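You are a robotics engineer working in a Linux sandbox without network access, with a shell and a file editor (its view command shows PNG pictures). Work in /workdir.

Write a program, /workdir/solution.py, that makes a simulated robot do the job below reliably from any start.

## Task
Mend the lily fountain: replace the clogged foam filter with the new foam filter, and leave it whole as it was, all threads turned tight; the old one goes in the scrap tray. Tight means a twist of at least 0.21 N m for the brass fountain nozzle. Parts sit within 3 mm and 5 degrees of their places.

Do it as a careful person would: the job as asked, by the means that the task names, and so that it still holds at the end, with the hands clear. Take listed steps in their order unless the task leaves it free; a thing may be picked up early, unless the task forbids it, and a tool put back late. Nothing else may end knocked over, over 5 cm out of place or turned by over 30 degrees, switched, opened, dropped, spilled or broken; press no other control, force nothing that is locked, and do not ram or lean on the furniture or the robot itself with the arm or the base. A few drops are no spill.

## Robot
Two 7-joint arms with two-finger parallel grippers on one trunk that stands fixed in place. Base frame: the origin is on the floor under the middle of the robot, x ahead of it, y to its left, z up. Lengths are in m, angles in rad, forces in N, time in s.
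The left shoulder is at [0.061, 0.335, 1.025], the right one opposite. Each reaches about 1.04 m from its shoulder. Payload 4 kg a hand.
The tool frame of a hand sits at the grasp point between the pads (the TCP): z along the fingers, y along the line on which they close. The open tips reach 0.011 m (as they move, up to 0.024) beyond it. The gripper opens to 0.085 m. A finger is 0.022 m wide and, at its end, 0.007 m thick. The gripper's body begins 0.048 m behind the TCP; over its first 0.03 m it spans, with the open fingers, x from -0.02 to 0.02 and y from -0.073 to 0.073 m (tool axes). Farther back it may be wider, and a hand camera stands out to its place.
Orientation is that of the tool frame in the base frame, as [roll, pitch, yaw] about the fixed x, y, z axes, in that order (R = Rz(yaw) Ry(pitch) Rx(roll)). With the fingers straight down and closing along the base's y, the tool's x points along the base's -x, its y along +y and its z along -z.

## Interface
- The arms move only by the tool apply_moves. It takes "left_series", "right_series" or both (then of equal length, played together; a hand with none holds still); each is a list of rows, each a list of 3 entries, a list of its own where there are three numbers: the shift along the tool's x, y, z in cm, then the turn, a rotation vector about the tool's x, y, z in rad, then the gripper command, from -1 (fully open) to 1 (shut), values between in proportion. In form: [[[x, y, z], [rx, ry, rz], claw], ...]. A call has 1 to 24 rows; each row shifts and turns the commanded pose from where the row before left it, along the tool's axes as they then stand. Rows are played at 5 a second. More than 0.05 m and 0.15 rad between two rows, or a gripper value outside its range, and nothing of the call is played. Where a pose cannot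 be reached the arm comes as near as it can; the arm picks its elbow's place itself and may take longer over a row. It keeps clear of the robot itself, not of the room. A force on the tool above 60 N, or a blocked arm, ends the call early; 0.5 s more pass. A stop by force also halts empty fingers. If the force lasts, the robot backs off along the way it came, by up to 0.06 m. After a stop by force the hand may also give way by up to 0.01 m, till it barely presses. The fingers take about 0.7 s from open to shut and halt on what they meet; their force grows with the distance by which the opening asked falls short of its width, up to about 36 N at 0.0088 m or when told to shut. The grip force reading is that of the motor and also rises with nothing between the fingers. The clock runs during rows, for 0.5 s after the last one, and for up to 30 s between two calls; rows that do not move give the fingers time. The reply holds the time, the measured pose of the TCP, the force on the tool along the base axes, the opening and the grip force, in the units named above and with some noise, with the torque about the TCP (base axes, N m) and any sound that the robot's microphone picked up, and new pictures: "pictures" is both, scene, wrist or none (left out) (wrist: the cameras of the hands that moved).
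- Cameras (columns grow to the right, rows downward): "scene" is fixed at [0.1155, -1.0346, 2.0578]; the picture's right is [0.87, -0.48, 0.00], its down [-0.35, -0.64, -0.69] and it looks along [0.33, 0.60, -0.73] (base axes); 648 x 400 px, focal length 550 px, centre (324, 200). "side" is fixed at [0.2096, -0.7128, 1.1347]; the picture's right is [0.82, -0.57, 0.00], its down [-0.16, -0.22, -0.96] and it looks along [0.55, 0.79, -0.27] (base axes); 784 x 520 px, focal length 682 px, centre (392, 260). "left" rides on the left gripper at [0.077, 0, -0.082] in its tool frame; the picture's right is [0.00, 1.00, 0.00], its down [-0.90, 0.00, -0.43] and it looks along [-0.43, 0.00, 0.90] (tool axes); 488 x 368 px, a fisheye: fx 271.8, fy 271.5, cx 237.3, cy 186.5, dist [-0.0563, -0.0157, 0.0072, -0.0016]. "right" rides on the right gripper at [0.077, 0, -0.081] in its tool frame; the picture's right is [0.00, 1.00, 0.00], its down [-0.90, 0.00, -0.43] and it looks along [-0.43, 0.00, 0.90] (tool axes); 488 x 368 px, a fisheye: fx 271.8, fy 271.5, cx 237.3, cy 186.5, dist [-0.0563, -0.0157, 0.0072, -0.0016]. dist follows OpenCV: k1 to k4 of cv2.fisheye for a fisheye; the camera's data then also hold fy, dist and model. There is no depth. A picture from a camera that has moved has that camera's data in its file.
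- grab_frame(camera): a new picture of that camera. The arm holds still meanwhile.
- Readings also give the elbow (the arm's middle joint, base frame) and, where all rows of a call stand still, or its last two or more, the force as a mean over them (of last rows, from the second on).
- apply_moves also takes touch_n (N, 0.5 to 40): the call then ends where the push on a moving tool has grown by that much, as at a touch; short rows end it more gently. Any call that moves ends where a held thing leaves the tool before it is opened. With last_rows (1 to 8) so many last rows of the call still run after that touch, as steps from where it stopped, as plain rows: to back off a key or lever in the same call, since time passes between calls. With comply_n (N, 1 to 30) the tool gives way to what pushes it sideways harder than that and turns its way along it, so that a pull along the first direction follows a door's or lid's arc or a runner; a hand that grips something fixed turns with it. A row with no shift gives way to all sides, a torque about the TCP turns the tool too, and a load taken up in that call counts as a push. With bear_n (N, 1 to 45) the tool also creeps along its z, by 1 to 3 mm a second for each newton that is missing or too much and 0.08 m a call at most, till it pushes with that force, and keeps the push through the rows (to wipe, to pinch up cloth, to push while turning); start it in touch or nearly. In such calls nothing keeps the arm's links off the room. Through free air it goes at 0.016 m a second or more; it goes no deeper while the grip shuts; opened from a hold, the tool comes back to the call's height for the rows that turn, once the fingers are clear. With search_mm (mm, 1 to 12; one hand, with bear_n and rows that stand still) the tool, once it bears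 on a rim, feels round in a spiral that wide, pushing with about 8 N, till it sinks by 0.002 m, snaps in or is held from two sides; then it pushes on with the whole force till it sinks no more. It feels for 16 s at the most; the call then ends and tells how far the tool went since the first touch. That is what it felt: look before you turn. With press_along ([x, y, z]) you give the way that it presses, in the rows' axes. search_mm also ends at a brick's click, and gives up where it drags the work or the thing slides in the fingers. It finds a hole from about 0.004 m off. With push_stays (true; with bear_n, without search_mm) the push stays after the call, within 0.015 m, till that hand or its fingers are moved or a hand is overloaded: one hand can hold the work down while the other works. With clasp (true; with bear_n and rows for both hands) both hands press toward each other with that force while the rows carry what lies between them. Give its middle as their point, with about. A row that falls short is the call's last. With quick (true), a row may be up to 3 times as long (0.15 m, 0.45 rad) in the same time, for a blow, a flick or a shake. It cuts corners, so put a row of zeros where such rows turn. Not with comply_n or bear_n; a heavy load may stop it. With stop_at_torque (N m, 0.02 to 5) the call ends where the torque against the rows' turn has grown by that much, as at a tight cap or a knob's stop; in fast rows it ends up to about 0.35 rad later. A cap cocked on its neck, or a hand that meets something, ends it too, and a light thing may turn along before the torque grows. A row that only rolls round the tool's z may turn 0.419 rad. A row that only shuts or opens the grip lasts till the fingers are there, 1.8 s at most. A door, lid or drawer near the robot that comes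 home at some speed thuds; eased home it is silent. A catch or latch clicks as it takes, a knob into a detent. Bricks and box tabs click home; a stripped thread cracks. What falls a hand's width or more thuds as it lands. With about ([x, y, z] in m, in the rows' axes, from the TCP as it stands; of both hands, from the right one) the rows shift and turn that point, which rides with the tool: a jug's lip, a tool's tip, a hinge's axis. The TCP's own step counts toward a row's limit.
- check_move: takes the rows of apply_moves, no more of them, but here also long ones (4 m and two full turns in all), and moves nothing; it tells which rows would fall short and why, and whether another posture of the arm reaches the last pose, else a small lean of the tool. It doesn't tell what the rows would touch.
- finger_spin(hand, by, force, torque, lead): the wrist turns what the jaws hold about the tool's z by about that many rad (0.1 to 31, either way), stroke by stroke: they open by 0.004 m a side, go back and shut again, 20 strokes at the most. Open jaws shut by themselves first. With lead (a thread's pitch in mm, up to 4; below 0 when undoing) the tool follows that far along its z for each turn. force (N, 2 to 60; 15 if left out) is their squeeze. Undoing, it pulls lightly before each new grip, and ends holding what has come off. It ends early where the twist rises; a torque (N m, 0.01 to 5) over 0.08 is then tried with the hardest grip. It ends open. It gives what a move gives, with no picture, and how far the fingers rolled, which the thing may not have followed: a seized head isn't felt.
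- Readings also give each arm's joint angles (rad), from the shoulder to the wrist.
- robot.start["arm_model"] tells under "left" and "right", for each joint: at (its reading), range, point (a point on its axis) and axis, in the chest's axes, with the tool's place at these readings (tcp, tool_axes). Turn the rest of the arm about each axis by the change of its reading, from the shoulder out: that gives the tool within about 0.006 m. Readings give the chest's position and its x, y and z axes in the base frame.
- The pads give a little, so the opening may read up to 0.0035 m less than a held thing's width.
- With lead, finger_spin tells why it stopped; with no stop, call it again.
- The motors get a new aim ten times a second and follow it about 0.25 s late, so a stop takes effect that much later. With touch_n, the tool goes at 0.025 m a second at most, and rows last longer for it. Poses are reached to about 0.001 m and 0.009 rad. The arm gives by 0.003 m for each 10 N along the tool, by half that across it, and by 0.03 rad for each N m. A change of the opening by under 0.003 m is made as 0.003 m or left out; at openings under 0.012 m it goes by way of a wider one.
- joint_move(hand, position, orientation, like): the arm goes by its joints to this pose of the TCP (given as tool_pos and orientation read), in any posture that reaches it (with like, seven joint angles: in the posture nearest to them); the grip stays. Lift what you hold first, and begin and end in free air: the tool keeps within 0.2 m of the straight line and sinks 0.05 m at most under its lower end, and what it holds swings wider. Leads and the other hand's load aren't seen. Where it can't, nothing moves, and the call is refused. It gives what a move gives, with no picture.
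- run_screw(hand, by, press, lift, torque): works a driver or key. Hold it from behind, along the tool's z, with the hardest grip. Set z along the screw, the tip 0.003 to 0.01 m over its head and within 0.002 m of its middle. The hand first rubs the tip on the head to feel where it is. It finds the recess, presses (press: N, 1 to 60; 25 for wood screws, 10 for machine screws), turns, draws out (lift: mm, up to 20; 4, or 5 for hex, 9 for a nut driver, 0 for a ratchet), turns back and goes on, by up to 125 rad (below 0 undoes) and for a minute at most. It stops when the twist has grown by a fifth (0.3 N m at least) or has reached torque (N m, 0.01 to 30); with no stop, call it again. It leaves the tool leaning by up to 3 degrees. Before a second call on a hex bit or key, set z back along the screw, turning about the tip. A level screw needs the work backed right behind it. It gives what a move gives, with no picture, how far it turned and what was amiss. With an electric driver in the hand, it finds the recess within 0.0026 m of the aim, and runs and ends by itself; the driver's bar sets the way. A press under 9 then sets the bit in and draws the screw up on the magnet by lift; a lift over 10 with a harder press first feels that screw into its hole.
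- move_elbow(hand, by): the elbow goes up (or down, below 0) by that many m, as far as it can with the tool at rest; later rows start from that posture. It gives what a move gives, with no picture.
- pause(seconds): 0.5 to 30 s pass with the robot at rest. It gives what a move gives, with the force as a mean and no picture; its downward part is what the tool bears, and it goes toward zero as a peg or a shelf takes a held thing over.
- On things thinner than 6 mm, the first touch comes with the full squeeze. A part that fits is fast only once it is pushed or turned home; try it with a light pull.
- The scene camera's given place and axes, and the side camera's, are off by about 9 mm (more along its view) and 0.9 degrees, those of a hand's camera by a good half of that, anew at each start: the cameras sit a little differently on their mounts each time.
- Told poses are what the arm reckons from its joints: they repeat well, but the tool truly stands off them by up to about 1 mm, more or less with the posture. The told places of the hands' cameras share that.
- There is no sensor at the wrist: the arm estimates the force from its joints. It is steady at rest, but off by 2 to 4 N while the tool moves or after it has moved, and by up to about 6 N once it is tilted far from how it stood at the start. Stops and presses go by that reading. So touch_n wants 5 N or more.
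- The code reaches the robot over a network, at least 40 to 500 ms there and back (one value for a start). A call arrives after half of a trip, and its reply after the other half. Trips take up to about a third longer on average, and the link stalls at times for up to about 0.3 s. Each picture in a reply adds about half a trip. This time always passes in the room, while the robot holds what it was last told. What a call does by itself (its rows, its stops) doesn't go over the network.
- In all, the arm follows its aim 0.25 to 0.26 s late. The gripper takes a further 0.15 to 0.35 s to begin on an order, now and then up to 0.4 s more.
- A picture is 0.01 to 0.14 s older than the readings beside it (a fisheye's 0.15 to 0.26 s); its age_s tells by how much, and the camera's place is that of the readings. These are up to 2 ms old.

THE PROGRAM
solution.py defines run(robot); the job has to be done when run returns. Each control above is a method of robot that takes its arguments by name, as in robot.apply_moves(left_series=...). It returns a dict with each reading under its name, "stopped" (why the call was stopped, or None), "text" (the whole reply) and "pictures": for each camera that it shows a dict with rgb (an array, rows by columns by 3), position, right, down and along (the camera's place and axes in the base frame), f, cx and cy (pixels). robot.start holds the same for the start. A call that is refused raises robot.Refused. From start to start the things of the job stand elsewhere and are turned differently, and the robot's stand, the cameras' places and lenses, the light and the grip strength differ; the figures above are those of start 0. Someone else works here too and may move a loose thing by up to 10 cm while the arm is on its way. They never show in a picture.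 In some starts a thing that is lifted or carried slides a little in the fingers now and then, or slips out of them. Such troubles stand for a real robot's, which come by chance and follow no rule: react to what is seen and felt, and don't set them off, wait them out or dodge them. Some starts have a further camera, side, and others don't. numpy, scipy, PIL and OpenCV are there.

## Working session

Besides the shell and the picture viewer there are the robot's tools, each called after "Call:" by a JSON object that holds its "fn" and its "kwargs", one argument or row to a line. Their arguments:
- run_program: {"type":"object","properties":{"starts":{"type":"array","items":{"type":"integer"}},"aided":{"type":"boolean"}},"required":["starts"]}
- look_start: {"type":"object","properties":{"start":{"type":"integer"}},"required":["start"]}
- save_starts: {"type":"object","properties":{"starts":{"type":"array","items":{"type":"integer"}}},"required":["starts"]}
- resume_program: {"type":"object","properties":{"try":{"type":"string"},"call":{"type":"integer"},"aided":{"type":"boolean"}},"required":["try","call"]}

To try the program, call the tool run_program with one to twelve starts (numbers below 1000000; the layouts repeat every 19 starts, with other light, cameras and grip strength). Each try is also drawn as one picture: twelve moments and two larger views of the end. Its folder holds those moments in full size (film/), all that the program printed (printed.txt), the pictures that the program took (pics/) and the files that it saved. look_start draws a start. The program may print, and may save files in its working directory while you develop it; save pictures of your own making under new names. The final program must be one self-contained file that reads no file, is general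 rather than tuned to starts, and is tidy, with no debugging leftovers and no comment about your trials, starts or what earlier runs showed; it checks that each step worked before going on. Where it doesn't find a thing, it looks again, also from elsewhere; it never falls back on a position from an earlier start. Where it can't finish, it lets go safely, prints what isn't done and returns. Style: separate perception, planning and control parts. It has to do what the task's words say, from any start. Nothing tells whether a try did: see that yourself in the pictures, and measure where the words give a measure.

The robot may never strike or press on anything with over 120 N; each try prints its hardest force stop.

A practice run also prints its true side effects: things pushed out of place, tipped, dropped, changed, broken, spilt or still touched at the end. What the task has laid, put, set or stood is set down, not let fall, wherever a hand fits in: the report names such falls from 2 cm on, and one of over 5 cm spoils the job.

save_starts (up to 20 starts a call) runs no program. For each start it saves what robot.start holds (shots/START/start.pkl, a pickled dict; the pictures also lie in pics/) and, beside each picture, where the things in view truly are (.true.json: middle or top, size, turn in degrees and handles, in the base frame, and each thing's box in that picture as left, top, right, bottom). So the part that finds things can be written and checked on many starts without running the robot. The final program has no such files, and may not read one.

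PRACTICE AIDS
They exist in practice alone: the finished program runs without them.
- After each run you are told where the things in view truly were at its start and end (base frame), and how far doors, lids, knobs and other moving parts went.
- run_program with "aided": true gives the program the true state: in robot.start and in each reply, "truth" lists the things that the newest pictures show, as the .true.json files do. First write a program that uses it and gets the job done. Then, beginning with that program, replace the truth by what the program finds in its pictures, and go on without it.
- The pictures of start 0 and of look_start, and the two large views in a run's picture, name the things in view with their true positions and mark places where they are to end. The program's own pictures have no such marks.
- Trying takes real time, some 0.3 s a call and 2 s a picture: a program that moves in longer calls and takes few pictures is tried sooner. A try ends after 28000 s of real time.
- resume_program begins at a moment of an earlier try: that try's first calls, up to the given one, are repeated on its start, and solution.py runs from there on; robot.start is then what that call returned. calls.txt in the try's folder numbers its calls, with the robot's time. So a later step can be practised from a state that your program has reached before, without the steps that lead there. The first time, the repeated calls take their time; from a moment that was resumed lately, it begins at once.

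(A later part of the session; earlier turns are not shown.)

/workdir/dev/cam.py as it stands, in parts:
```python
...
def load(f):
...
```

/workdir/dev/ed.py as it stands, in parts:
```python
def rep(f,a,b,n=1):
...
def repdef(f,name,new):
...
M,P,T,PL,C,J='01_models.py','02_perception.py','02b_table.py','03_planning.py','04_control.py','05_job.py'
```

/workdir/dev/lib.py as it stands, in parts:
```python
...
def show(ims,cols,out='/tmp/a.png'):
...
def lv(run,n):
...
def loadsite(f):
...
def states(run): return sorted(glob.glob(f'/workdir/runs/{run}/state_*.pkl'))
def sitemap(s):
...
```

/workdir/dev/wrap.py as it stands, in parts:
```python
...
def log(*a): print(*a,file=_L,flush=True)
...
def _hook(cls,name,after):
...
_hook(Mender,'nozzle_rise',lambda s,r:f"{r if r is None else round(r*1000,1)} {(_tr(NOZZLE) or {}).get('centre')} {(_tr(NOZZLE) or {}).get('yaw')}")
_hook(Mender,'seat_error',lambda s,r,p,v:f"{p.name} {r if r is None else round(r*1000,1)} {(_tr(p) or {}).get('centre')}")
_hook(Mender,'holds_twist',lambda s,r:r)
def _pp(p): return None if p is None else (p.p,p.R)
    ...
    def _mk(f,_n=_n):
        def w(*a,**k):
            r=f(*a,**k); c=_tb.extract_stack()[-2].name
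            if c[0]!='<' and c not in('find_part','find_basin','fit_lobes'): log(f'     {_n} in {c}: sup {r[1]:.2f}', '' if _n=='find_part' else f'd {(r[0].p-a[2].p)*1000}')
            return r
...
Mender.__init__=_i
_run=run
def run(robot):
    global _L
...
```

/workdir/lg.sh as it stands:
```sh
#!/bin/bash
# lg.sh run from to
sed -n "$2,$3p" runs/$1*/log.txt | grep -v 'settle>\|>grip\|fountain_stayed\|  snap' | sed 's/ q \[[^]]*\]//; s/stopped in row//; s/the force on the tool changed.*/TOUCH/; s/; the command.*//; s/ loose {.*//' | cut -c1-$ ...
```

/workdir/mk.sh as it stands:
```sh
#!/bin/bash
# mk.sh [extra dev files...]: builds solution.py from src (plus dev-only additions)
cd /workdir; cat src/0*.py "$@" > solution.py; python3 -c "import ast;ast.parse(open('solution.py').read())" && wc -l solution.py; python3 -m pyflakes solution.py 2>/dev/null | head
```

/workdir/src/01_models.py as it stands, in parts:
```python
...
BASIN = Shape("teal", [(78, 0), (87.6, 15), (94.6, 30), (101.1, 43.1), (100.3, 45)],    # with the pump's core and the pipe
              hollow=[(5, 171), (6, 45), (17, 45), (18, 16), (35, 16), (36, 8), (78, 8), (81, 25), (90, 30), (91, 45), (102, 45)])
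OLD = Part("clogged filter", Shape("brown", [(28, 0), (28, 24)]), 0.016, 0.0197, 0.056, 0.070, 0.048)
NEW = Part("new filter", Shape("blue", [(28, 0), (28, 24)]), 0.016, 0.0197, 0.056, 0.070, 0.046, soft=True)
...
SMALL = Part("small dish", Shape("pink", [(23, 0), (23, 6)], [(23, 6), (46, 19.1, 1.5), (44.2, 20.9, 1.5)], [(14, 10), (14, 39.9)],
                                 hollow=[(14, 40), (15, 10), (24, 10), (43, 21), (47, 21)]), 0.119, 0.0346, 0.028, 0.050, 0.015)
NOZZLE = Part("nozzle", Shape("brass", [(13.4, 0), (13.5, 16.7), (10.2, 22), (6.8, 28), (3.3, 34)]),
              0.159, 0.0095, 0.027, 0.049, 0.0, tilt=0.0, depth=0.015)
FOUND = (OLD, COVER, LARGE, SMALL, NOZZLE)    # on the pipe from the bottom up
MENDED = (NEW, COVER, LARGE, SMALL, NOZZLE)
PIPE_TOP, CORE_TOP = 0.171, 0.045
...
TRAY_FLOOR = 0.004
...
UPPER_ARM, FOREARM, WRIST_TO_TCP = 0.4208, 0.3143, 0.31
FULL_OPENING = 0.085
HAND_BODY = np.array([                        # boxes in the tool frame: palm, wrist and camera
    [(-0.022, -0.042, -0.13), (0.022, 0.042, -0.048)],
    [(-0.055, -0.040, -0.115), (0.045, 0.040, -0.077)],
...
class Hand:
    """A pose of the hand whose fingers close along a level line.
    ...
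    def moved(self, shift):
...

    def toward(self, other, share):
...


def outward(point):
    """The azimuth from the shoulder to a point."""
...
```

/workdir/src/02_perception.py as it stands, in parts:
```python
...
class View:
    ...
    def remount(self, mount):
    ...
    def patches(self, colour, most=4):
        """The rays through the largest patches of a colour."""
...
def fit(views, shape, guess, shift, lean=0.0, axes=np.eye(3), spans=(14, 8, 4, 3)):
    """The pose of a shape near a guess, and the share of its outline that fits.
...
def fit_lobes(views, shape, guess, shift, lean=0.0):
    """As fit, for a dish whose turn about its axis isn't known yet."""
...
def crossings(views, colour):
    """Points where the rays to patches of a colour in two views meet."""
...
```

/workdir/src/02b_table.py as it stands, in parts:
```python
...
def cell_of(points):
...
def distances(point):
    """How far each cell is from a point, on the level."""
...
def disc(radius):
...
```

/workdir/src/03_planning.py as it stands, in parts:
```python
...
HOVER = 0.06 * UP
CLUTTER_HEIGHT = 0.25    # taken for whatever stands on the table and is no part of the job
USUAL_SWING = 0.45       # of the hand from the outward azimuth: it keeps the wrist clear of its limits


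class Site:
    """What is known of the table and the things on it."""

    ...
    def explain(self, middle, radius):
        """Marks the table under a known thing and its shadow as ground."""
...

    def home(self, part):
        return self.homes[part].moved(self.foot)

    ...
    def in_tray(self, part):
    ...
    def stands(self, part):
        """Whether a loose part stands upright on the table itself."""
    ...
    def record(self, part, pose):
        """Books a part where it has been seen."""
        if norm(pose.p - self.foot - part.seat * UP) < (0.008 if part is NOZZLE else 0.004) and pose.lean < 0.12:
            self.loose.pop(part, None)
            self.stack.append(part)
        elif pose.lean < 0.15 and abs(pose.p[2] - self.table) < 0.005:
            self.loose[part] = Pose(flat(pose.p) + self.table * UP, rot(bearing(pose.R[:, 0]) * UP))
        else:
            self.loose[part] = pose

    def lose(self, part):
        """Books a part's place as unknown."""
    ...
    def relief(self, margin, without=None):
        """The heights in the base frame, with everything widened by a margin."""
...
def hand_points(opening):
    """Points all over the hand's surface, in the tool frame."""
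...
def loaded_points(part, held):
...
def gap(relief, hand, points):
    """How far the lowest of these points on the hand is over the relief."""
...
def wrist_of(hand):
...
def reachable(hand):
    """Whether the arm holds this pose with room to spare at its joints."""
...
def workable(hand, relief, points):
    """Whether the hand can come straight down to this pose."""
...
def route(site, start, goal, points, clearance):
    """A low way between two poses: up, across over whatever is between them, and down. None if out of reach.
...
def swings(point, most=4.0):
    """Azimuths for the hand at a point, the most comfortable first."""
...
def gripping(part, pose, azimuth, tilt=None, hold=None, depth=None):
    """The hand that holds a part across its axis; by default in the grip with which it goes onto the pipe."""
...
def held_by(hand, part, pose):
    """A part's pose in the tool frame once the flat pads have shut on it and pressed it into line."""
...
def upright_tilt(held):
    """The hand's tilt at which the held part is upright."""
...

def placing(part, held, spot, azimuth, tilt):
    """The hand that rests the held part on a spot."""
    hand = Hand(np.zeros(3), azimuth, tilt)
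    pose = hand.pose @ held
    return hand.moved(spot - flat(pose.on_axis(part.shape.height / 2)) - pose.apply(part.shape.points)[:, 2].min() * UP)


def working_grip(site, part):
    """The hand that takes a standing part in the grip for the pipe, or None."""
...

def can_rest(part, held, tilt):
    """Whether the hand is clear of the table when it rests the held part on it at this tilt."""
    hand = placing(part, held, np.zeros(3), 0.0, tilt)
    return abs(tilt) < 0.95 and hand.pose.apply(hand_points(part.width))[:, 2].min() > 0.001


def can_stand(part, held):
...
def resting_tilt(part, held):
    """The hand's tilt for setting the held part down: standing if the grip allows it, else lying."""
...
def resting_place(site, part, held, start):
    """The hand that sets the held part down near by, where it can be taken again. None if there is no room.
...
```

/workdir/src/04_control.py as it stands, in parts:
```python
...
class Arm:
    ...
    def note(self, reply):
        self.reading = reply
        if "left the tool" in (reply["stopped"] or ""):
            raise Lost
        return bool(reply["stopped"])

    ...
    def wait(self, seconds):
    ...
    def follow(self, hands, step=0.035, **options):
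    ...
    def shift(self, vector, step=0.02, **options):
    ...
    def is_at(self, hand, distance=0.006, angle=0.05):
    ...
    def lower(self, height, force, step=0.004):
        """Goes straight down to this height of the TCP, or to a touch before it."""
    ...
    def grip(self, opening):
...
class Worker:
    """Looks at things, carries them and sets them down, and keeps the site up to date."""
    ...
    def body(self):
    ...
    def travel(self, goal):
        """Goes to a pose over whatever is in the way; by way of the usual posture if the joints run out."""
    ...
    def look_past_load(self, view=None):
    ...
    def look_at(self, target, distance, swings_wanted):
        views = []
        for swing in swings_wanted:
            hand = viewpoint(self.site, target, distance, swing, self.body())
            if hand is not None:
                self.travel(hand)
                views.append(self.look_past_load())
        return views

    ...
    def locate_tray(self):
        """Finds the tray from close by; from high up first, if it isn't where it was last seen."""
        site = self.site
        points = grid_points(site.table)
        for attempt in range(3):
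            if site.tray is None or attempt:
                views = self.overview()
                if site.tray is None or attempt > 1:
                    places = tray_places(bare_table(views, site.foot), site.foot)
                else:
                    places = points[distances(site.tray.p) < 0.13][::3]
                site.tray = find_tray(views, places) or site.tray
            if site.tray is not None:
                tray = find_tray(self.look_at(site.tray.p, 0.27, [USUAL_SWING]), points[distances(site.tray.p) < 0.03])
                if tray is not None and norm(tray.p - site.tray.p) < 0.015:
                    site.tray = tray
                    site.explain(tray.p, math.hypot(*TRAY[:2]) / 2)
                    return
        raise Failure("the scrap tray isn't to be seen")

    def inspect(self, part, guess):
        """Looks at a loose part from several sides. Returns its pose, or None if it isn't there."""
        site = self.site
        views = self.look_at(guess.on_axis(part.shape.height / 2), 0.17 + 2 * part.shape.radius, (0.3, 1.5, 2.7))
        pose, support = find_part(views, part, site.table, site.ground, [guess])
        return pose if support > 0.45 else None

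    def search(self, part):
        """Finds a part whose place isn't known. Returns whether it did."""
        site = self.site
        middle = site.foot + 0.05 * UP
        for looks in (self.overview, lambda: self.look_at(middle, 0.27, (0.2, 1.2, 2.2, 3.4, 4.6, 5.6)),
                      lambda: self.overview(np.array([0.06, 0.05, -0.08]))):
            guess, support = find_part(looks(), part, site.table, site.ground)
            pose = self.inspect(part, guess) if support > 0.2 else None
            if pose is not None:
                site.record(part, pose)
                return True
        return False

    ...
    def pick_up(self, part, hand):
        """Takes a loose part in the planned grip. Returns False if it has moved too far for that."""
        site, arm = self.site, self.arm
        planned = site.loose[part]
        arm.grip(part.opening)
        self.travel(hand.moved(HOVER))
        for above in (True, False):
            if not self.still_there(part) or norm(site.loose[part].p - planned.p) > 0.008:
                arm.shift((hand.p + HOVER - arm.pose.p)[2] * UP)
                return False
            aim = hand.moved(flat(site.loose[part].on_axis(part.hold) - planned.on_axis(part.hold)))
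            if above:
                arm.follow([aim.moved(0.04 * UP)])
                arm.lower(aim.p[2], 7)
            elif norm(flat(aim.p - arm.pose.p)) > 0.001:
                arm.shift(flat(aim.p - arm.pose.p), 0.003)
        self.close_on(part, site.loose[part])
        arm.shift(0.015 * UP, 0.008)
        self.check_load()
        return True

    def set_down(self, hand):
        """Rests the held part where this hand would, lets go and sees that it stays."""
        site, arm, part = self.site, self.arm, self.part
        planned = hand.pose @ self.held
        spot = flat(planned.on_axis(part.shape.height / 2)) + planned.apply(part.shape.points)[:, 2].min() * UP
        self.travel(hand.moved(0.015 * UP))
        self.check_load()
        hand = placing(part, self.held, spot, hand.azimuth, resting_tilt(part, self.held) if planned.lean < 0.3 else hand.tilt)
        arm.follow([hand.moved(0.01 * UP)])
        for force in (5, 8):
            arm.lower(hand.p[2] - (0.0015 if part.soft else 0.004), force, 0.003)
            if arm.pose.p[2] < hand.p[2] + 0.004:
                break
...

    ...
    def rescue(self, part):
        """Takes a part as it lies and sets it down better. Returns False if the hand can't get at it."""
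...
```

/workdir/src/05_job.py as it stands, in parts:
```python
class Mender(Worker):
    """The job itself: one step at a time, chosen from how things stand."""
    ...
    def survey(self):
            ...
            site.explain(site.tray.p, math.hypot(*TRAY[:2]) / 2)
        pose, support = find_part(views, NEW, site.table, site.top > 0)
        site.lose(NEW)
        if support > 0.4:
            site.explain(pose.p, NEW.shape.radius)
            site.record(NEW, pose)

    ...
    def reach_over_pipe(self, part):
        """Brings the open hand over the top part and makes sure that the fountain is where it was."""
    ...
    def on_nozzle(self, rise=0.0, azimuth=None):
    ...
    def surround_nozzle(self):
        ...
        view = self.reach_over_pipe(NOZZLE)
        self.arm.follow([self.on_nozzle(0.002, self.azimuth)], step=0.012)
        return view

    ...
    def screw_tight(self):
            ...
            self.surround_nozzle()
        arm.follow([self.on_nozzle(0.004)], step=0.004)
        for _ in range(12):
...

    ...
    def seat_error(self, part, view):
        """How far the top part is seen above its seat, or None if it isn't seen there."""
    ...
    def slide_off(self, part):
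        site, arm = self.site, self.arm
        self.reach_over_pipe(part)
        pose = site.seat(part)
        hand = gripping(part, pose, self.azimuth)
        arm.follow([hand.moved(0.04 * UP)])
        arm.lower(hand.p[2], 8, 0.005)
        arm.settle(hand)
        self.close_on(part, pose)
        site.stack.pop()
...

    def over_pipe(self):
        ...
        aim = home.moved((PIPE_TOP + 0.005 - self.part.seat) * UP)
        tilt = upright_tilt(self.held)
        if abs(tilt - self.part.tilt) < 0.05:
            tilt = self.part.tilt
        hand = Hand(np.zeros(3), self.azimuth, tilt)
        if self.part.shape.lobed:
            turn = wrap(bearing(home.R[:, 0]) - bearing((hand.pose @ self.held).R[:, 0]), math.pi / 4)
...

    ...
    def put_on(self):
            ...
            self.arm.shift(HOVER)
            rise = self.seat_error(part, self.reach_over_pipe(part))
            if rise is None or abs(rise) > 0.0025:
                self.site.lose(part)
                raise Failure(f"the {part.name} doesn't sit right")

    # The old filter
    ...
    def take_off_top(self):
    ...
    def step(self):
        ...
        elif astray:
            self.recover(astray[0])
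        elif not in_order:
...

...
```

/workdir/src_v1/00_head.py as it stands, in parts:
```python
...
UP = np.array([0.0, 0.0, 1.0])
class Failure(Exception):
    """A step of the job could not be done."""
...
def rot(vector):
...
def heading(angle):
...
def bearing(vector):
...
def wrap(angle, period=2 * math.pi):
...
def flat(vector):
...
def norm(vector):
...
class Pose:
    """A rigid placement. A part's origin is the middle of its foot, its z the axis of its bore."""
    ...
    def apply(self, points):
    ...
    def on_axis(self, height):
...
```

```bash
cd /workdir; n=$(grep -n 'STEP' runs/013_start2/log.txt | head -1 | cut -d: -f1); ./lg.sh 013_start2 $n $((n+88)) 170; for w in seat_error 'fountain_stayed' near still_there set_down nozzle_rise; do echo -n "$w: "; cat runs/013_start{4,5,7,10,11}/log.txt | grep "fit in $w" | awk '{print $5}' | sort -n | tr '\n' ' ' | cut -c1-150; echo; done
```

```text
  =step STEP call 64 hold nozzle stack ['clogg', 'pump ', 'large', 'small']
#65 125s travel>follow 19 [0.7353, 0.2232, 0.9187] F [1.3, 1.7, 0.1] w 0.0 25.8  8 : the held thing left the tool
  !step Lost()
#67 132s travel>follow 24 [0.6289, 0.2854, 0.9904] F [-0.4, 0.3, 0.6] w 0.0496 0.0 
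#68 138s travel>follow 24 [0.5182, 0.3498, 1.0677] F [1.7, 1.7, -1.0] w 0.0496 0.0 
#69 139s travel>follow 4 [0.5, 0.3599, 1.0801] F [0.4, 1.9, 0.3] w 0.0496 0.1 
#72 143s travel>follow 8 [0.49, 0.1208, 1.0898] F [1.2, 0.0, 0.0] w 0.0496 0.0 
#75 147s travel>follow 8 [0.4512, -0.1195, 1.0814] F [1.8, 0.2, -0.3] w 0.0496 0.0 
     find_part in search: sup 0.26 
#78 153s travel>follow 14 [0.7339, 0.1848, 0.9585] F [-0.3, 1.5, 0.2] w 0.0496 0.1 
     find_part in inspect: sup 0.62 
  =inspect nozzle True guess err [-2.6  9.2  0. ] lean 70/85 final err [130.5 -73.6 -85.1] lean 96/85
  =record nozzle [848.1 107.5 758.5] err [130.5 -73.6 -85.1] lean 96/85
  =step STEP call 80 hold None stack ['clogg', 'pump ', 'large', 'small']
#82 158s travel>follow 6 [0.7264, 0.1441, 0.9586] F [-0.3, 3.4, -0.4] w 0.0496 0.0 
#85 160s slide_off>follow 1 [0.7262, 0.1442, 0.9383] F [1.1, 3.0, 0.7] w 0.0496 0.1 
#86 162s lower>shift 8 8 [0.7258, 0.145, 0.8992] F [1.7, 2.4, 0.5] w 0.0496 0.1 
     fit in near: sup 0.78 d [-0.6  0.1 -0. ]
  =check_load small dish held [24.2  0.2 32.3] tilt 0.74 err [-1.   0.3 -0.2] lean 0/0
#91 167s slide_off>shift 5 [0.7265, 0.1444, 0.9612] F [-0.2, 2.4, -2.2] w 0.0273 34.7 
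     fit in near: sup 0.83 d [ 2.3  0.9 -0.5]
  =check_load small dish held [22.8  0.7 34.2] tilt 0.72 err [ 1.2  1.2 -0.7] lean 2/0
  =step STEP call 93 hold small dish stack ['clogg', 'pump ', 'large']
#94 174s travel>follow 21 [0.6973, 0.3165, 0.7955] F [0.7, -0.2, 1.6] w 0.0273 34.9 
     fit in near: sup 0.76 d [ 0.3  0.1 -0.2]
  =check_load small dish held [22.7  0.7 34.6] tilt 0.72 err [ 1.   1.8 -1.2] lean 0/2
#97 176s set_down>follow 1 [0.6953, 0.3168, 0.7915] F [1.6, -1.2, 1.6] w 0.0273 34.6 
#98 178s lower>shift 5 5 [0.6956, 0.3173, 0.78] F [-0.4, 2.0, 1.4] w 0.0273 34.8  5 : TOUCH
#100 180s set_down>shift 4 [0.6951, 0.317, 0.8401] F [-0.4, 0.2, 0.5] w 0.0372 0.0 
     fit in set_down: sup 0.99 d [-1.8 -1.1  0.7]
  =record small dish [699.  319.5 739.8] err [-1.1  0.4 -0.2] lean 0/0
  =step STEP call 102 hold None stack ['clogg', 'pump ', 'large']
#104 186s travel>follow 12 [0.7263, 0.144, 0.9182] F [1.9, 1.9, -0.2] w 0.0505 0.1 
#107 188s slide_off>follow 1 [0.7268, 0.1451, 0.8982] F [0.2, 1.2, 0.4] w 0.0505 0.0 
#108 190s lower>shift 9 8 [0.7268, 0.1436, 0.8746] F [0.7, 2.1, 0.3] w 0.0505 0.1  8 : TOUCH
     fit in near: sup 0.78 d [ 0.8  0.5 -0.2]
  =check_load large dish held [26.6  0.3 43. ] tilt 0.75 err [-0.5 -0.  -0.9] lean 0/0
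#116 199s slide_off>shift 8 [0.7261, 0.1382, 0.958] F [0.3, 2.2, -0.3] w 0.0149 0.0  8 : the held thing left the tool
  !step Lost()
#119 203s travel>follow 5 [0.7265, 0.1442, 0.878] F [0.7, 2.6, 0.3] w 0.0539 0.1 
#122 206s slide_off>follow 1 [0.7259, 0.1454, 0.86] F [1.0, 2.6, 5.9] w 0.0539 1.1 
#123 207s lower>shift 9 8 [0.7256, 0.1452, 0.8459] F [-0.5, 0.7, 4.9] w 0.0539 0.2  5 : TOUCH
  !step Failure("the hand doesn't get to its place")
#129 216s travel>follow 8 [0.7291, 0.1441, 0.8883] F [0.4, 1.7, -1.1] w 0.0521 0.3  3 : the held thing left the tool
  !step Lost()
#131 219s travel>follow 4 [0.7265, 0.1447, 0.8441] F [1.4, 0.5, 4.1] w 0.0707 0.3 
#134 222s slide_off>follow 1 [0.7278, 0.1438, 0.8442] F [-1.2, 4.2, 30.4] w 0.0639 2.8 
#135 223s lower>shift 13 8 [0.731, 0.1439, 0.8428] F [-2.1, 2.2, 5.4] w 0.0707 0.8  3 : TOUCH
seat_error: 0.62 0.64 0.72 0.78 0.83 0.83 0.87 0.87 0.88 0.88 0.90 0.90 0.91 0.91 0.92 0.98 

fountain_stayed: 0.33 0.33 0.34 0.34 0.35 0.35 0.35 0.36 0.36 0.36 0.36 0.36 0.36 0.37 0.37 0.37 0.38 0.38 0.39 0.39 0.39 0.39 0.40 0.40 0.40 0.40 0.41 0.41 0.41 0.44 

near: 0.38 0.39 0.48 0.48 0.49 0.49 0.51 0.51 0.65 0.70 0.70 0.71 0.72 0.72 0.72 0.73 0.73 0.74 0.74 0.74 0.74 0.74 0.74 0.74 0.75 0.75 0.75 0.75 0.76 0.77 

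still_there: 0.00 0.63 0.75 0.76 0.77 0.79 0.82 0.83 0.83 0.83 0.85 0.85 0.85 0.86 0.86 0.88 0.88 0.89 0.90 0.91 0.92 0.92 0.93 0.94 0.95 0.95 0.95 0.96 0.97 0.97 

set_down: 0.58 0.66 0.74 0.78 0.78 0.80 0.81 0.86 0.86 0.88 0.92 0.94 0.95 0.95 0.98 0.98 0.98 0.99 0.99 0.99 1.00 1.00 1.00 1.00 1.00 1.00 

nozzle_rise: 0.49 0.51 0.54 0.54 0.55 0.55 0.56 0.58 0.60 0.60 0.60 0.62 0.62 0.63 0.64 0.64 0.65 0.65 0.68 0.68 0.68 0.68 0.69 0.74 
```

```bash
cd /workdir; cat > /tmp/e3.py <<'E'
exec(open('/workdir/dev/ed.py').read())
repdef(T,'find_part','''
def likely_middles(views, shape, table, ground):
    """Points over the ground to which patches of a shape's colour lead, those on which most views agree first."""
    points = crossings(views, shape.colour)
    for view in views:
        points += [view.pose.p + ray * (table + shape.height / 2 - view.pose.p[2]) / ray[2]
                   for ray in view.patches(shape.colour) if ray[2] < -0.25]
    points = [point for point in points if ground[cell_of(point)] and -0.015 < point[2] - table < 0.21]
    middles = []
    for point in sorted(points, key=lambda point: -sum(norm(point - other) < 0.012 for other in points)):
        if all(norm(point - middle) > 0.018 for middle in middles):
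            middles.append(point)
    return middles


def find_part(views, part, table, ground):
    """The likely poses of a loose part, however it lies, each with the share of its outline that fits; the best first.

    Only places over the given ground count, which rules out the drawings on the leaflet.
    """
    shape = part.shape
    turns = [np.eye(3), rot([math.pi, 0, 0])] + [rot(math.pi / 2 * heading(k * math.pi / 4)) for k in range(8)]

    def ranked(fits):
        """A squat part's outline is much the same at two leans, so the level one is favoured."""
        possible = [(pose, support) for pose, support in fits
                    if ground[cell_of(pose.p)] and -0.008 < pose.apply(shape.points)[:, 2].min() - table < 0.18]
        return sorted(possible, key=lambda result: -result[1] - 0.04 * (abs(result[0].R[2, 2]) > 0.99))

    fits = []
    for middle in likely_middles(views, shape, table, ground)[:5]:
        rough = ranked(fit(views, shape, Pose(middle - shape.height / 2 * turn[:, 2], turn), 0.01, 0.3, spans=(14, 8, 4)) for turn in turns)
        fits += ranked(fit_lobes(views, shape, pose, 0.005, 0.2) for pose, _ in rough[:3])[:1]
    found = []
    for pose, support in ranked(fits):
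        if part in (OLD, NEW) and pose.lean > math.pi / 2:    # a filter's two ends are alike
            pose = pose @ Pose(shape.height * UP, rot([math.pi, 0, 0]))
        if all(norm(pose.p - other.p) > 0.05 for other, _ in found):
            found.append((pose, support))
    return found
''')
rep(PL,'''    def home(self, part):''','''    def open_table(self):
        """The cells on which a part may be found: all of the top but the large things that are no part of the job."""
        large = cv2.morphologyEx((~self.ground).astype("u1"), cv2.MORPH_OPEN, disc(0.06)) * cv2.erode(self.top, disc(0.015))
        return (self.top > 0) & (cv2.dilate(large, disc(0.04)) == 0)

    def home(self, part):''')
rep(PL,'''            self.loose[part] = Pose(flat(pose.p) + self.table * UP, rot(bearing(pose.R[:, 0]) * UP))
''','''            self.loose[part] = Pose(flat(pose.p) + self.table * UP, rot(bearing(pose.R[:, 0]) * UP))
            self.explain(pose.p, part.shape.radius)
''')
repdef(PL,'placing','''
def placing(part, held, spot, azimuth, tilt):
    """The hand that rests the held part on a spot."""
    hand = Hand(np.zeros(3), azimuth, tilt)
    pose = hand.pose @ held
    return hand.moved(spot - flat(pose.on_axis(part.shape.height / 2)) - hand.pose.apply(loaded_points(part, held))[:, 2].min() * UP)
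''')
repdef(PL,'can_rest','''
def can_rest(part, held, tilt):
    """Whether the held part gets down to the table at this tilt before the hand does, or all but."""
    pose = placing(part, held, np.zeros(3), 0.0, tilt).pose @ held
    return abs(tilt) < 0.95 and pose.apply(part.shape.points)[:, 2].min() < 0.0025
''')
repdef(PL,'viewpoint','''
def viewpoint(site, target, distance, sight, points):
    """A hand that has the target in a given sight, from as steeply as can be, or None."""
    relief, (swing, ray) = site.relief(0.02), sight
    for tilt, stretch in itertools.product((0.1, 0.3, 0.5, 0.75), (1.0, 1.3)):
        hand = Hand(target, outward(target) + swing, tilt)
        hand = hand.moved(-hand.pose.R @ (CAMERA + stretch * distance * np.array(ray) / norm(ray)))
        if reachable(hand) and gap(relief, hand, points) > 0.02:
            return hand
    return None
''')
rep(PL,'''of its limits
''','''of its limits
# Ways to look at a thing: the hand's swing, and the ray from the camera to the thing in the tool frame.
STRAIGHT_ON = (USUAL_SWING, (-0.2, 0, 1))
ALL_ROUND = [(USUAL_SWING, (-0.25, -0.45, 1)), (USUAL_SWING, (-0.25, 0.45, 1)), (USUAL_SWING, (0.05, 0, 1)), (2.8, (-0.25, 0, 1))]
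''')
rep(M,'''FULL_OPENING = 0.085
''','''FULL_OPENING = 0.085
CAMERA = np.array([0.077, 0, -0.082])         # in the tool frame
''')
# control
rep(C,'''        if "left the tool" in (reply["stopped"] or ""):''','''        if "left the tool" in (reply["stopped"] or "") and not self.feels_load:''')
repdef(C,'settle','''
    def creep(self, hand):
        """Goes to a pose close to things; it draws back up from an unforeseen touch."""
        if self.follow([hand], step=0.015, touch_n=12):
            self.shift(HOVER)
            raise Failure("something is in the way of the hand")

    def settle(self, hand):
        """Goes to a pose close by and works off what the arm falls short of it."""
        for _ in range(5):
            if self.is_at(hand, 0.0006, 0.008):
                break
            self.creep(self.hand.toward(hand, 0.8) if self.is_at(hand, 0.002) else hand)
        if not self.is_at(hand, 0.003):
            raise Failure("the hand doesn't get to its place")
''')
repdef(C,'look_at','''
    def look_at(self, target, distance, sights):
        views = []
        for sight in sights:
            hand = viewpoint(self.site, target, distance, sight, self.body())
            if hand is not None:
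                self.travel(hand)
                views.append(self.look_past_load())
        return views
''')
rep(C,'0.27, [USUAL_SWING])','0.27, [STRAIGHT_ON])')
repdef(C,'inspect','''
    def inspect(self, part, guess):
        """Looks at a loose part from all round. Returns its pose, or None if it isn't there."""
        site, middle = self.site, guess.on_axis(part.shape.height / 2)
        views = self.look_at(middle, 0.17 + 2 * part.shape.radius, ALL_ROUND)
        found = find_part(views, part, site.table, site.open_table() & (distances(middle) < 0.07)) if len(views) > 1 else []
        return next((pose for pose, support in found if support > 0.4), None)
''')
repdef(C,'search','''
    def search(self, part):
        """Looks for a part whose place isn't known: all over the table, then into the fountain. Returns whether it was found."""
        site = self.site
        for looks in (self.overview, lambda: self.look_at(site.foot + 0.06 * UP, 0.25, ALL_ROUND)):
            for guess, support in find_part(looks(), part, site.table, site.open_table())[:2]:
                pose = self.inspect(part, guess) if support > 0.18 else None
                if pose is not None:
                    site.record(part, pose)
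                    return True
        return False
''')
rep(C,'''                arm.follow([aim.moved(0.04 * UP)])
                arm.lower(aim.p[2], 7)
''','''                arm.creep(aim.moved(HOVER / 2))
                arm.lower(aim.p[2], 7)
                if arm.pose.p[2] > aim.p[2] + 0.008:
                    arm.shift(HOVER)
                    site.lose(part)
                    raise Failure(f"the fingers don't get round the {part.name}")
''')
rep(C,'''        hand = placing(part, self.held, spot, hand.azimuth, resting_tilt(part, self.held) if planned.lean < 0.3 else hand.tilt)
        arm.follow([hand.moved(0.01 * UP)])
''','''        tilt = upright_tilt(self.held)
        level = planned.lean < 0.3 and abs(tilt - hand.tilt) < 0.4 and can_stand(part, self.held)
        hand = placing(part, self.held, spot, hand.azimuth, tilt if level else hand.tilt)
        arm.creep(hand.moved(0.01 * UP))
''')
rep(C,'''        planned = hand.pose @ self.held
        spot = flat(planned.on_axis(part.shape.height / 2)) + planned.apply(part.shape.points)[:, 2].min() * UP
''','''        planned = hand.pose @ self.held
        spot = flat(planned.on_axis(part.shape.height / 2)) + hand.pose.apply(self.body())[:, 2].min() * UP
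''')
# job
rep(J,'''        pose, support = find_part(views, NEW, site.table, site.top > 0)
        site.lose(NEW)
        if support > 0.4:
            site.explain(pose.p, NEW.shape.radius)
            site.record(NEW, pose)''','''        found = [pose for pose, support in find_part(views, NEW, site.table, site.open_table()) if support > 0.5]
        site.record(NEW, found[0]) if found else site.lose(NEW)''')
rep(J,'self.arm.follow([self.on_nozzle(0.002, self.azimuth)], step=0.012)','self.arm.creep(self.on_nozzle(0.002, self.azimuth))')
rep(J,'arm.follow([self.on_nozzle(0.004)], step=0.004)','arm.creep(self.on_nozzle(0.004))')
rep(J,'''        self.reach_over_pipe(part)
        pose = site.seat(part)
        hand = gripping(part, pose, self.azimuth)
        arm.follow([hand.moved(0.04 * UP)])
        arm.lower(hand.p[2], 8, 0.005)
        arm.settle(hand)
''','''        self.check_seated(part)
        pose = site.seat(part)
        hand = gripping(part, pose, self.azimuth)
        arm.settle(hand)
''')
repdef(J,'seat_error','''
    def check_seated(self, part):
        """Makes sure from over the pipe that this part is the top one and sits on its seat."""
        view, seat = self.reach_over_pipe(part), self.site.seat(part)
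        pose, support = fit([view], part.shape, seat, (0, 0.001, 0.01), 0, rot(self.azimuth * UP), (24, 12, 6, 3))
        if support < 0.25 or abs(pose.p[2] - seat.p[2]) > 0.003:
            self.site.lose(part)
            raise Failure(f"the {part.name} doesn't sit right")
''')
rep(J,'''            rise = self.seat_error(part, self.reach_over_pipe(part))
            if rise is None or abs(rise) > 0.0025:
                self.site.lose(part)
                raise Failure(f"the {part.name} doesn't sit right")
''','''            self.check_seated(part)
''')
repdef(J,'recover','''
    def recover(self, astray):
        """Looks for the parts that are lost and stands up those that lie askew. What can't be got at may be under the top part."""
        site = self.site
        if any(self.search(part) if site.loose[part] is None else self.rescue(part) for part in astray):
            return
        if not site.stack:
            raise Failure(f"the {astray[0].name} can't be {'found' if site.loose[astray[0]] is None else 'reached'}")
        self.take_off_top()
        for part in astray:
            site.lose(part)
''')
rep(J,'self.recover(astray[0])','self.recover(astray)')
E
python3 /tmp/e3.py
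python3 - <<'E'
p='/workdir/dev/wrap.py'; s=open(p).read()
a=s.index("_hook(Mender,'seat_error'"); b=s.index("_hook(Mender,'holds_twist'")
s=s[:a]+s[b:]
s=s.replace("""log(f'     {_n} in {c}: sup {r[1]:.2f}', '' if _n=='find_part' else f'd {(r[0].p-a[2].p)*1000}')""",
"""log(f'     {_n} in {c}:', [((q.p*1000).round().tolist(),round(q.lean,2),round(float(u),2)) for q,u in r[:3]] if _n=='find_part' else f'sup {r[1]:.2f} d {(r[0].p-a[2].p)*1000}')""")
s=s.replace("_run=run\n","""# deliberate drops, to practise the recovery
import os as _os, json as _json
_K=_os.getcwd().split('start')[-1].split('_')[0]
_D=_json.load(open('/workdir/dev/drops.json')).get(_K)
if _D:
    _travel=Worker.travel
    def _t(s,goal):
        if _D.get('done') or s.part is None or not s.part.name.startswith(_D['part']): return _travel(s,goal)
        _D['done']=1; h=s.arm.hand; a=outward(s.site.foot)+_D['angle']; part=s.part
        g=h.moved(flat(s.site.foot+_D['r']*heading(a)-(h.pose@s.held).p)); g=g.moved((0.015-gap(s.site.relief(0.015),g,s.body()))*UP)
        _travel(s,g); log('DROP',_D); s.arm.grip(part.opening+0.01); s.arm.wait(1.0); raise Lost
    Worker.travel=_t
    _step=Mender.step
    def _s(s):
        if _D.get('done') and _D.get('stop',1) and not s.part and all(s.site.stands(p) or s.site.in_tray(p) for p in s.site.loose): log('RECOVERED'); print('RECOVERED'); return False
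        return _step(s)
    Mender.step=_s
_run=run
""")
open(p,'w').write(s)
E
echo '{}' > dev/drops.json; ./mk.sh dev/wrap.py
cat > /tmp/t2.py <<'E'
exec(open('/workdir/dev/lib.py').read())
import os
for r in sorted(glob.glob('/workdir/runs/013*')):
    r=os.path.basename(r); s=loadsite(states(r)[0]); vs=[lv(r,n) for n in (1,2,3)]
    for v in vs: v.remount(s.d['mount'])
    t=next(v.truth[NEW] for v in vs if NEW in v.truth); t0=time.time()
    f=find_part(vs,NEW,s.table,s.open_table()); print(r,[((q.on_axis(0.012)-t['centre'])*1000,round(q.lean,2),round(float(u),2)) for q,u in f],round(time.time()-t0,1))
E
python3 /tmp/t2.py | sed 's/array//g' | cut -c1-170
```

```text
1735 solution.py
013_start0 [(([ 0.2, -0.2, -0.7]), 0.03, 0.97)] 0.2
013_start10 [(([-0.7,  1.4,  0.1]), 0.02, 0.99)] 0.2
013_start11 [(([-1.1, -0.3, -0.4]), 0.01, 0.98)] 0.2
013_start12 [(([ 0.3, -0. ,  0.5]), 0.02, 0.98)] 0.2
013_start2 [(([-1. , -1.1,  2.1]), 0.01, 0.93)] 0.2
013_start3 [(([-0.8, -0.7,  0.6]), 0.03, 0.93)] 0.2
013_start4 [(([-0.1,  0.2, -1.3]), 0.03, 0.99)] 0.2
013_start5 [(([-0.7,  1. ,  0.6]), 0.02, 1.0)] 0.2
013_start6 [(([ 1.2,  0.4, -0.4]), 0.03, 0.98)] 0.2
013_start7 [(([ 0.6, -1.5,  0.5]), 0.04, 0.91)] 0.2
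013_start8 [(([-0.8,  0.1,  1. ]), 0.03, 0.95)] 0.2
013_start9 [(([-1.8, -1.3,  2. ]), 0.02, 0.98)] 0.2
```

```bash
cd /workdir; python3 - <<'E'
exec(open('/workdir/dev/ed.py').read())
rep(J,'''        for part in astray:
            site.lose(part)
''','''        for part in astray:
            if site.loose[part] is not None and norm(flat(site.loose[part].p - site.foot)) < BASIN.radius:
                site.lose(part)    # to be seen anew, now that less hides it
''')
E
cat > dev/plan.py <<'E'
exec(open('/workdir/dev/lib.py').read())
import os
ims=[]
for r in sorted(glob.glob('/workdir/runs/'+sys.argv[1]+'*')):
    r=os.path.basename(r); s=loadsite(states(r)[0]); t0=time.time(); notes=[]
    if s.loose[NEW] is None: s.record(NEW,Pose(np.array([0.694,0.31,s.table])))
    az=outward(s.foot)+USUAL_SWING; cur=[s.hand]
    def go(goal,pts,cl,tag):
        w=route(s,cur[0],goal,pts,cl)
        if w is None: notes.append('NOROUTE '+tag)
        else:
            bad=[h for h in w[1:-1] if not reachable(h) and norm(wrist_of(h))<0.72]
            if bad: notes.append(f'unreach {tag} {len(bad)} d {min(norm(wrist_of(h)) for h in bad):.2f} sw {min(h.azimuth-outward(h.p) for h in bad):.2f}')
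        cur[0]=goal
    for part in FOUND[::-1]:
        low=SMALL if part is NOZZLE else part
        go(gripping(low,s.seat(low),az).moved(HOVER),hand_points(part.opening),0.025,'to '+part.name)
        h=gripping(part,s.seat(part),az+(4.0 if part is NOZZLE else 0)); held=held_by(h,part,s.seat(part)); s.stack.pop()
        cur[0]=h.moved((PIPE_TOP+0.007-part.seat)*UP)
        if part is OLD:
            g=viewpoint(s,s.tray.p,0.27,STRAIGHT_ON,loaded_points(part,held)); go(g,loaded_points(part,held),0.015,'trayview')
            rel=s.relief(0.0); hs=[placing(OLD,held,s.tray.p+TRAY_FLOOR*UP,a,0.75) for a in swings(s.tray.p)]
            k=next((k for k,h in enumerate(hs) if workable(h,rel,hand_points(OLD.width))),None)
            if k!=0: notes.append(f'tray swing {k}')
            g=hs[k or 0]
        else: g=resting_place(s,part,held,cur[0])
        if g is None: notes.append('NOROOM '+part.name); break
        go(g.moved(0.015*UP),loaded_points(part,held),0.015,'park '+part.name); s.record(part,g.pose@held); cur[0]=g.moved(HOVER)
    m=sitemap(s); cv2.putText(m,r,(3,14),0,0.5,(255,255,0),1); ims.append(m[:260,20:440])
    for part in MENDED:
        g=working_grip(s,part)
        if g is None: notes.append('NOGRIP '+part.name); break
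        go(g.moved(HOVER),hand_points(part.opening),0.025,'fetch '+part.name); held=held_by(g,part,s.loose.pop(part)); cur[0]=g.moved(0.015*UP)
        go(gripping(part,s.seat(part),az).moved((PIPE_TOP+0.005-part.seat)*UP),loaded_points(part,held),0.015,'bring '+part.name); s.stack.append(part); cur[0]=gripping(part,s.seat(part),az).moved(HOVER)
    nv=[viewpoint(s,s.foot+0.06*UP,0.25,k,hand_points(0.05)) is not None for k in ALL_ROUND]
    print(r,round(time.time()-t0,1),sum(nv),notes)
show(ims,3)
E
python3 dev/plan.py 013 | cut -c1-260
```

```text
013_start0 2.3 3 []
013_start10 1.8 4 ['unreach to nozzle 50 d 0.44 sw 1.83', 'NOGRIP new filter']
013_start11 2.3 3 ['unreach to small dish 6 d 0.69 sw 1.94']
013_start12 2.3 4 ['unreach to small dish 4 d 0.69 sw 2.00']
013_start2 2.2 3 []
013_start3 2.2 3 []
013_start4 2.2 3 []
013_start5 2.1 3 ['unreach to small dish 15 d 0.69 sw 2.00']
013_start6 2.2 3 ['unreach to small dish 7 d 0.70 sw 1.83']
013_start7 2.1 4 []
013_start8 2.2 4 ['unreach to small dish 5 d 0.68 sw 2.32']
013_start9 2.2 3 []
```

View /tmp/a.png

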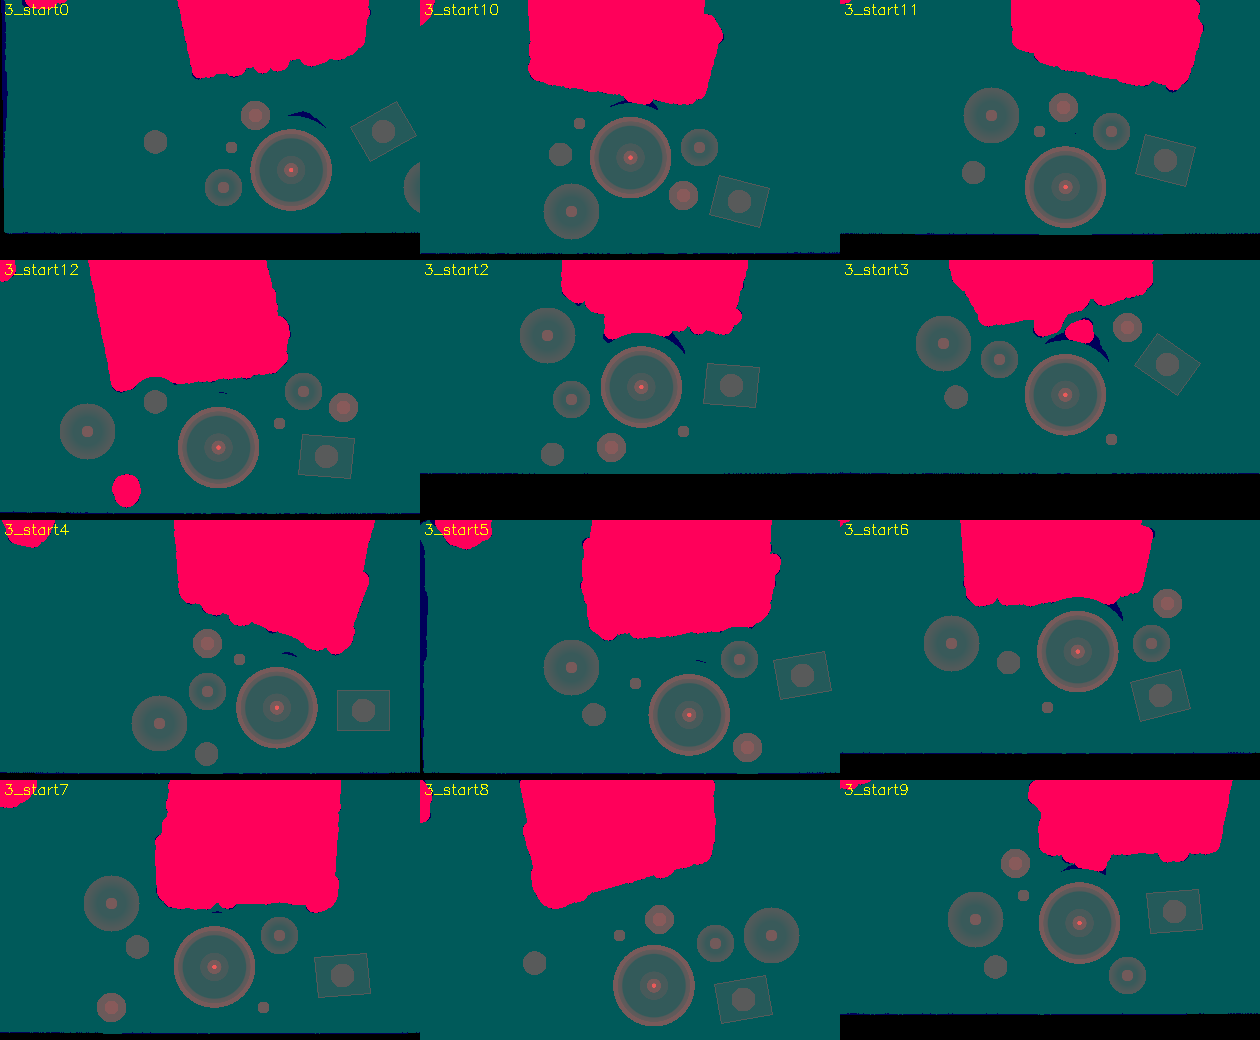

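```bash
cd /workdir; grep '^#' runs/013_start10/log.txt | head -14 | sed 's/F \[[^]]*\]//' | cut -c1-150; python3 - <<'E'
exec(open('/workdir/dev/lib.py').read())
s=loadsite(states('013_start10')[0]); print(s.hand, outward(s.hand.p))
E
echo; grep -h 'unwind' runs/013*/log.txt | grep -c 'travel>unwind'; for k in 4 5 7 10 11; do grep '^#' runs/013_start$k/log.txt | sed 's/.* q \[//; s/\].*//' | python3 -c "
import sys,numpy as np
q=np.array([[float(x) for x in l.split()] for l in sys.stdin]); print(q.min(0),q.max(0))"; done
```

```text
#1 4s mend>move_other_aside 8 [0.4856, 0.3692, 1.0567]  w 0.0853 0.1 q [ 0.7  0.4  1.2  1.5 -0.4  1.5 -2.6] 
#2 5s overview>follow 3 [0.5002, 0.3599, 1.0803]  w 0.0853 0.1 q [ 0.9  0.4  1.4  1.6 -0.4  1.3 -2.9] 
#5 9s overview>follow 6 [0.4897, 0.1212, 1.0893]  w 0.0853 0.1 q [ 1.3  0.6  1.6  1.4 -0.7  1.6 -3. ] 
#8 13s overview>follow 6 [0.4583, -0.0582, 1.0812]  w 0.0853 0.1 q [ 1.4  1.1  2.1  1.1 -1.3  2.  -3.1] 
#11 18s survey>follow 9 [0.5681, 0.1994, 1.0059]  w 0.0853 0.1 q [ 1.1  1.   1.9  1.6 -1.2  1.6 -2.5] 
#14 22s survey>follow 11 [0.5756, 0.1974, 0.9984]  w 0.0853 0.0 q [ 0.9  1.4  2.3  1.5 -1.5  2.1 -3.1] 
#17 25s survey>follow 5 [0.6354, 0.1809, 0.9864]  w 0.0853 0.0 q [ 1.1  1.4  2.2  1.7 -1.6  1.6 -2.7] 
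#20 31s reach_over_pipe>grip 1 [0.6355, 0.1811, 0.9863]  w 0.0493 0.0 q [ 1.1  1.4  2.2  1.7 -1.6  1.6 -2.7] 
#21 38s travel>follow 24 [0.5375, 0.206, 0.9798]  w 0.0493 0.1 q [ 0.3  0.8  0.8  1.2 -0.9  1.8 -0.6] 
#22 41s travel>follow 24 [0.5061, 0.2138, 0.9803]  w 0.0493 0.2 q [ 0.   1.  -0.4  0.8  0.   2.1 -0.4] 
#23 42s travel>follow 18 [0.5078, 0.2148, 0.9817]  w 0.0493 0.1 q [ 0.1  1.  -0.4  0.8  0.1  2.1 -0.4] 
#24 43s unwind>follow 5 [0.5076, 0.2149, 0.9852]  w 0.0493 0.2 q [ 0.   0.9 -0.4  0.8  0.1  2.  -0.4] 
#25 52s travel>unwind [0.4599, 0.1197, 1.09]  w 0.0493 0.1 q [ 0.1  0.3 -0.5  1.4  0.2  1.4  2.5] 
#26 55s travel>follow 11 [0.6503, 0.1715, 0.959]  w 0.0493 0.1 q [0.5 0.5 0.1 1.8 1.1 0.4 1.6] 
Hand(p=array([0.6, 0.2, 1. ]), azimuth=6.4756798682967585, tilt=0.60200099407737) -0.2617396041108611

2
[-0.6  0.3 -1.5  0.2 -0.9 -0.5 -2.2] [1.5 1.2 1.2 2.4 1.6 1.9 2.9]
[-0.4  0.2 -1.5  0.3 -0.9 -1.1 -1.9] [1.6 1.4 1.4 2.3 2.4 2.1 2.8]
[-0.9  0.3 -1.3  0.6 -1.  -1.6 -1.6] [1.5 1.2 1.3 2.4 2.2 1.7 2.5]
[-0.3  0.3 -1.4  0.1 -1.6 -0.5 -3.1] [1.4 1.4 2.3 2.3 1.6 2.1 2.9]
[-0.6  0.2 -1.4  0.6 -1.  -0.7 -1.9] [1.3 1.3 1.4 2.4 1.6 1.8 2.9]
```

```bash
cd /workdir; python3 - <<'E'
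import pickle,glob,numpy as np
np.set_printoptions(precision=2,suppress=True,linewidth=200)
for f in sorted(glob.glob('shots/*/start.pkl'),key=lambda f:int(f.split('/')[1]))[:38]:
    d=pickle.load(open(f,'rb')); print(f.split('/')[1],np.array(d['left_tool_pos']),np.array(d['left_orientation']),np.array(d['left_joint angles']),np.array(d['right_tool_pos']), np.array(d['chest position']))
E
```

```text
0 [0.44 0.12 1.08] [-3.14  0.   -3.14] [ 0.12  0.35 -0.55  1.38  0.18  1.47  2.48] [ 0.42 -0.19  1.11] [ 0.   -0.    1.02]
1 [0.46 0.3  1.11] [ 3.14  0.   -3.14] [-0.72  0.45 -1.27  1.41  0.43  1.59  2.63] [ 0.52 -0.15  1.03] [-0.   -0.    1.02]
2 [0.46 0.29 1.03] [-3.14  0.   -3.14] [-0.76  0.57 -1.38  1.6   0.56  1.44  2.48] [ 0.45 -0.09  1.06] [ 0.   -0.    1.02]
3 [0.48 0.32 1.08] [-3.14  0.   -3.14] [-0.75  0.57 -1.36  1.4   0.56  1.6   2.59] [ 0.37 -0.08  1.14] [-0.   -0.    1.02]
4 [0.42 0.18 1.13] [-3.14  0.    3.14] [-0.23  0.27 -0.85  1.35  0.2   1.6   2.55] [ 0.43 -0.16  1.08] [-0.    0.    1.02]
5 [0.44 0.13 1.04] [ 3.14  0.   -3.14] [ 0.01  0.37 -0.67  1.5   0.23  1.35  2.44] [ 0.42 -0.19  1.13] [-0.    0.    1.02]
6 [0.42 0.18 1.12] [-3.14  0.   -3.14] [-0.28  0.3  -0.93  1.39  0.24  1.57  2.51] [ 0.45 -0.12  1.06] [-0.    0.    1.02]
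7 [0.46 0.29 1.05] [3.14 0.   3.14] [-0.72  0.55 -1.34  1.54  0.53  1.48  2.5 ] [ 0.44 -0.12  1.11] [-0.   -0.    1.02]
8 [0.39 0.25 1.12] [-3.14  0.   -3.14] [-0.85  0.46 -1.66  1.54  0.46  1.64  2.35] [ 0.51 -0.18  1.04] [-0.   -0.    1.02]
9 [0.42 0.18 1.12] [ 3.14 -0.    3.14] [-0.04  0.22 -0.55  1.4   0.12  1.55  2.64] [ 0.42 -0.18  1.14] [-0.   -0.    1.02]
10 [0.49 0.37 1.06] [-3.14  0.   -3.14] [ 0.68  0.44  1.18  1.51 -0.41  1.46 -2.63] [ 0.44 -0.12  1.06] [0.   0.   1.02]
11 [0.48 0.25 1.04] [ 3.14 -0.   -3.14] [-0.34  0.4  -0.77  1.49  0.28  1.36  2.69] [ 0.45 -0.08  1.04] [0.   0.   1.02]
12 [0.39 0.25 1.12] [-3.14  0.    3.14] [-0.05  0.07 -0.33  1.56  0.02  1.51  2.87] [ 0.45 -0.08  1.1 ] [-0.    0.    1.02]
13 [0.45 0.31 1.06] [ 3.14  0.   -3.14] [-0.83  0.5  -1.38  1.56  0.49  1.49  2.58] [ 0.44 -0.12  1.06] [ 0.   -0.    1.02]
14 [0.43 0.16 1.06] [-3.14  0.   -3.14] [-0.17  0.36 -0.85  1.51  0.27  1.39  2.44] [ 0.43 -0.17  1.14] [0.   0.   1.02]
15 [0.4  0.22 1.09] [ 3.14 -0.    3.14] [-0.27  0.16 -0.68  1.57  0.1   1.44  2.72] [ 0.45 -0.11  1.04] [-0.   -0.    1.02]
16 [0.51 0.2  1.06] [-3.14  0.   -3.14] [-0.17  0.47 -0.74  1.34  0.31  1.45  2.59] [ 0.44 -0.14  1.13] [-0.    0.    1.02]
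17 [0.47 0.38 1.11] [ 3.14  0.   -3.14] [ 0.62  0.35  1.1   1.39 -0.31  1.59 -2.69] [ 0.44 -0.12  1.09] [-0.   -0.    1.02]
18 [0.45 0.43 1.05] [-3.14  0.    3.14] [ 0.14  0.25  0.53  1.57 -0.13  1.36 -2.74] [ 0.45 -0.08  1.09] [0.   0.   1.02]
```

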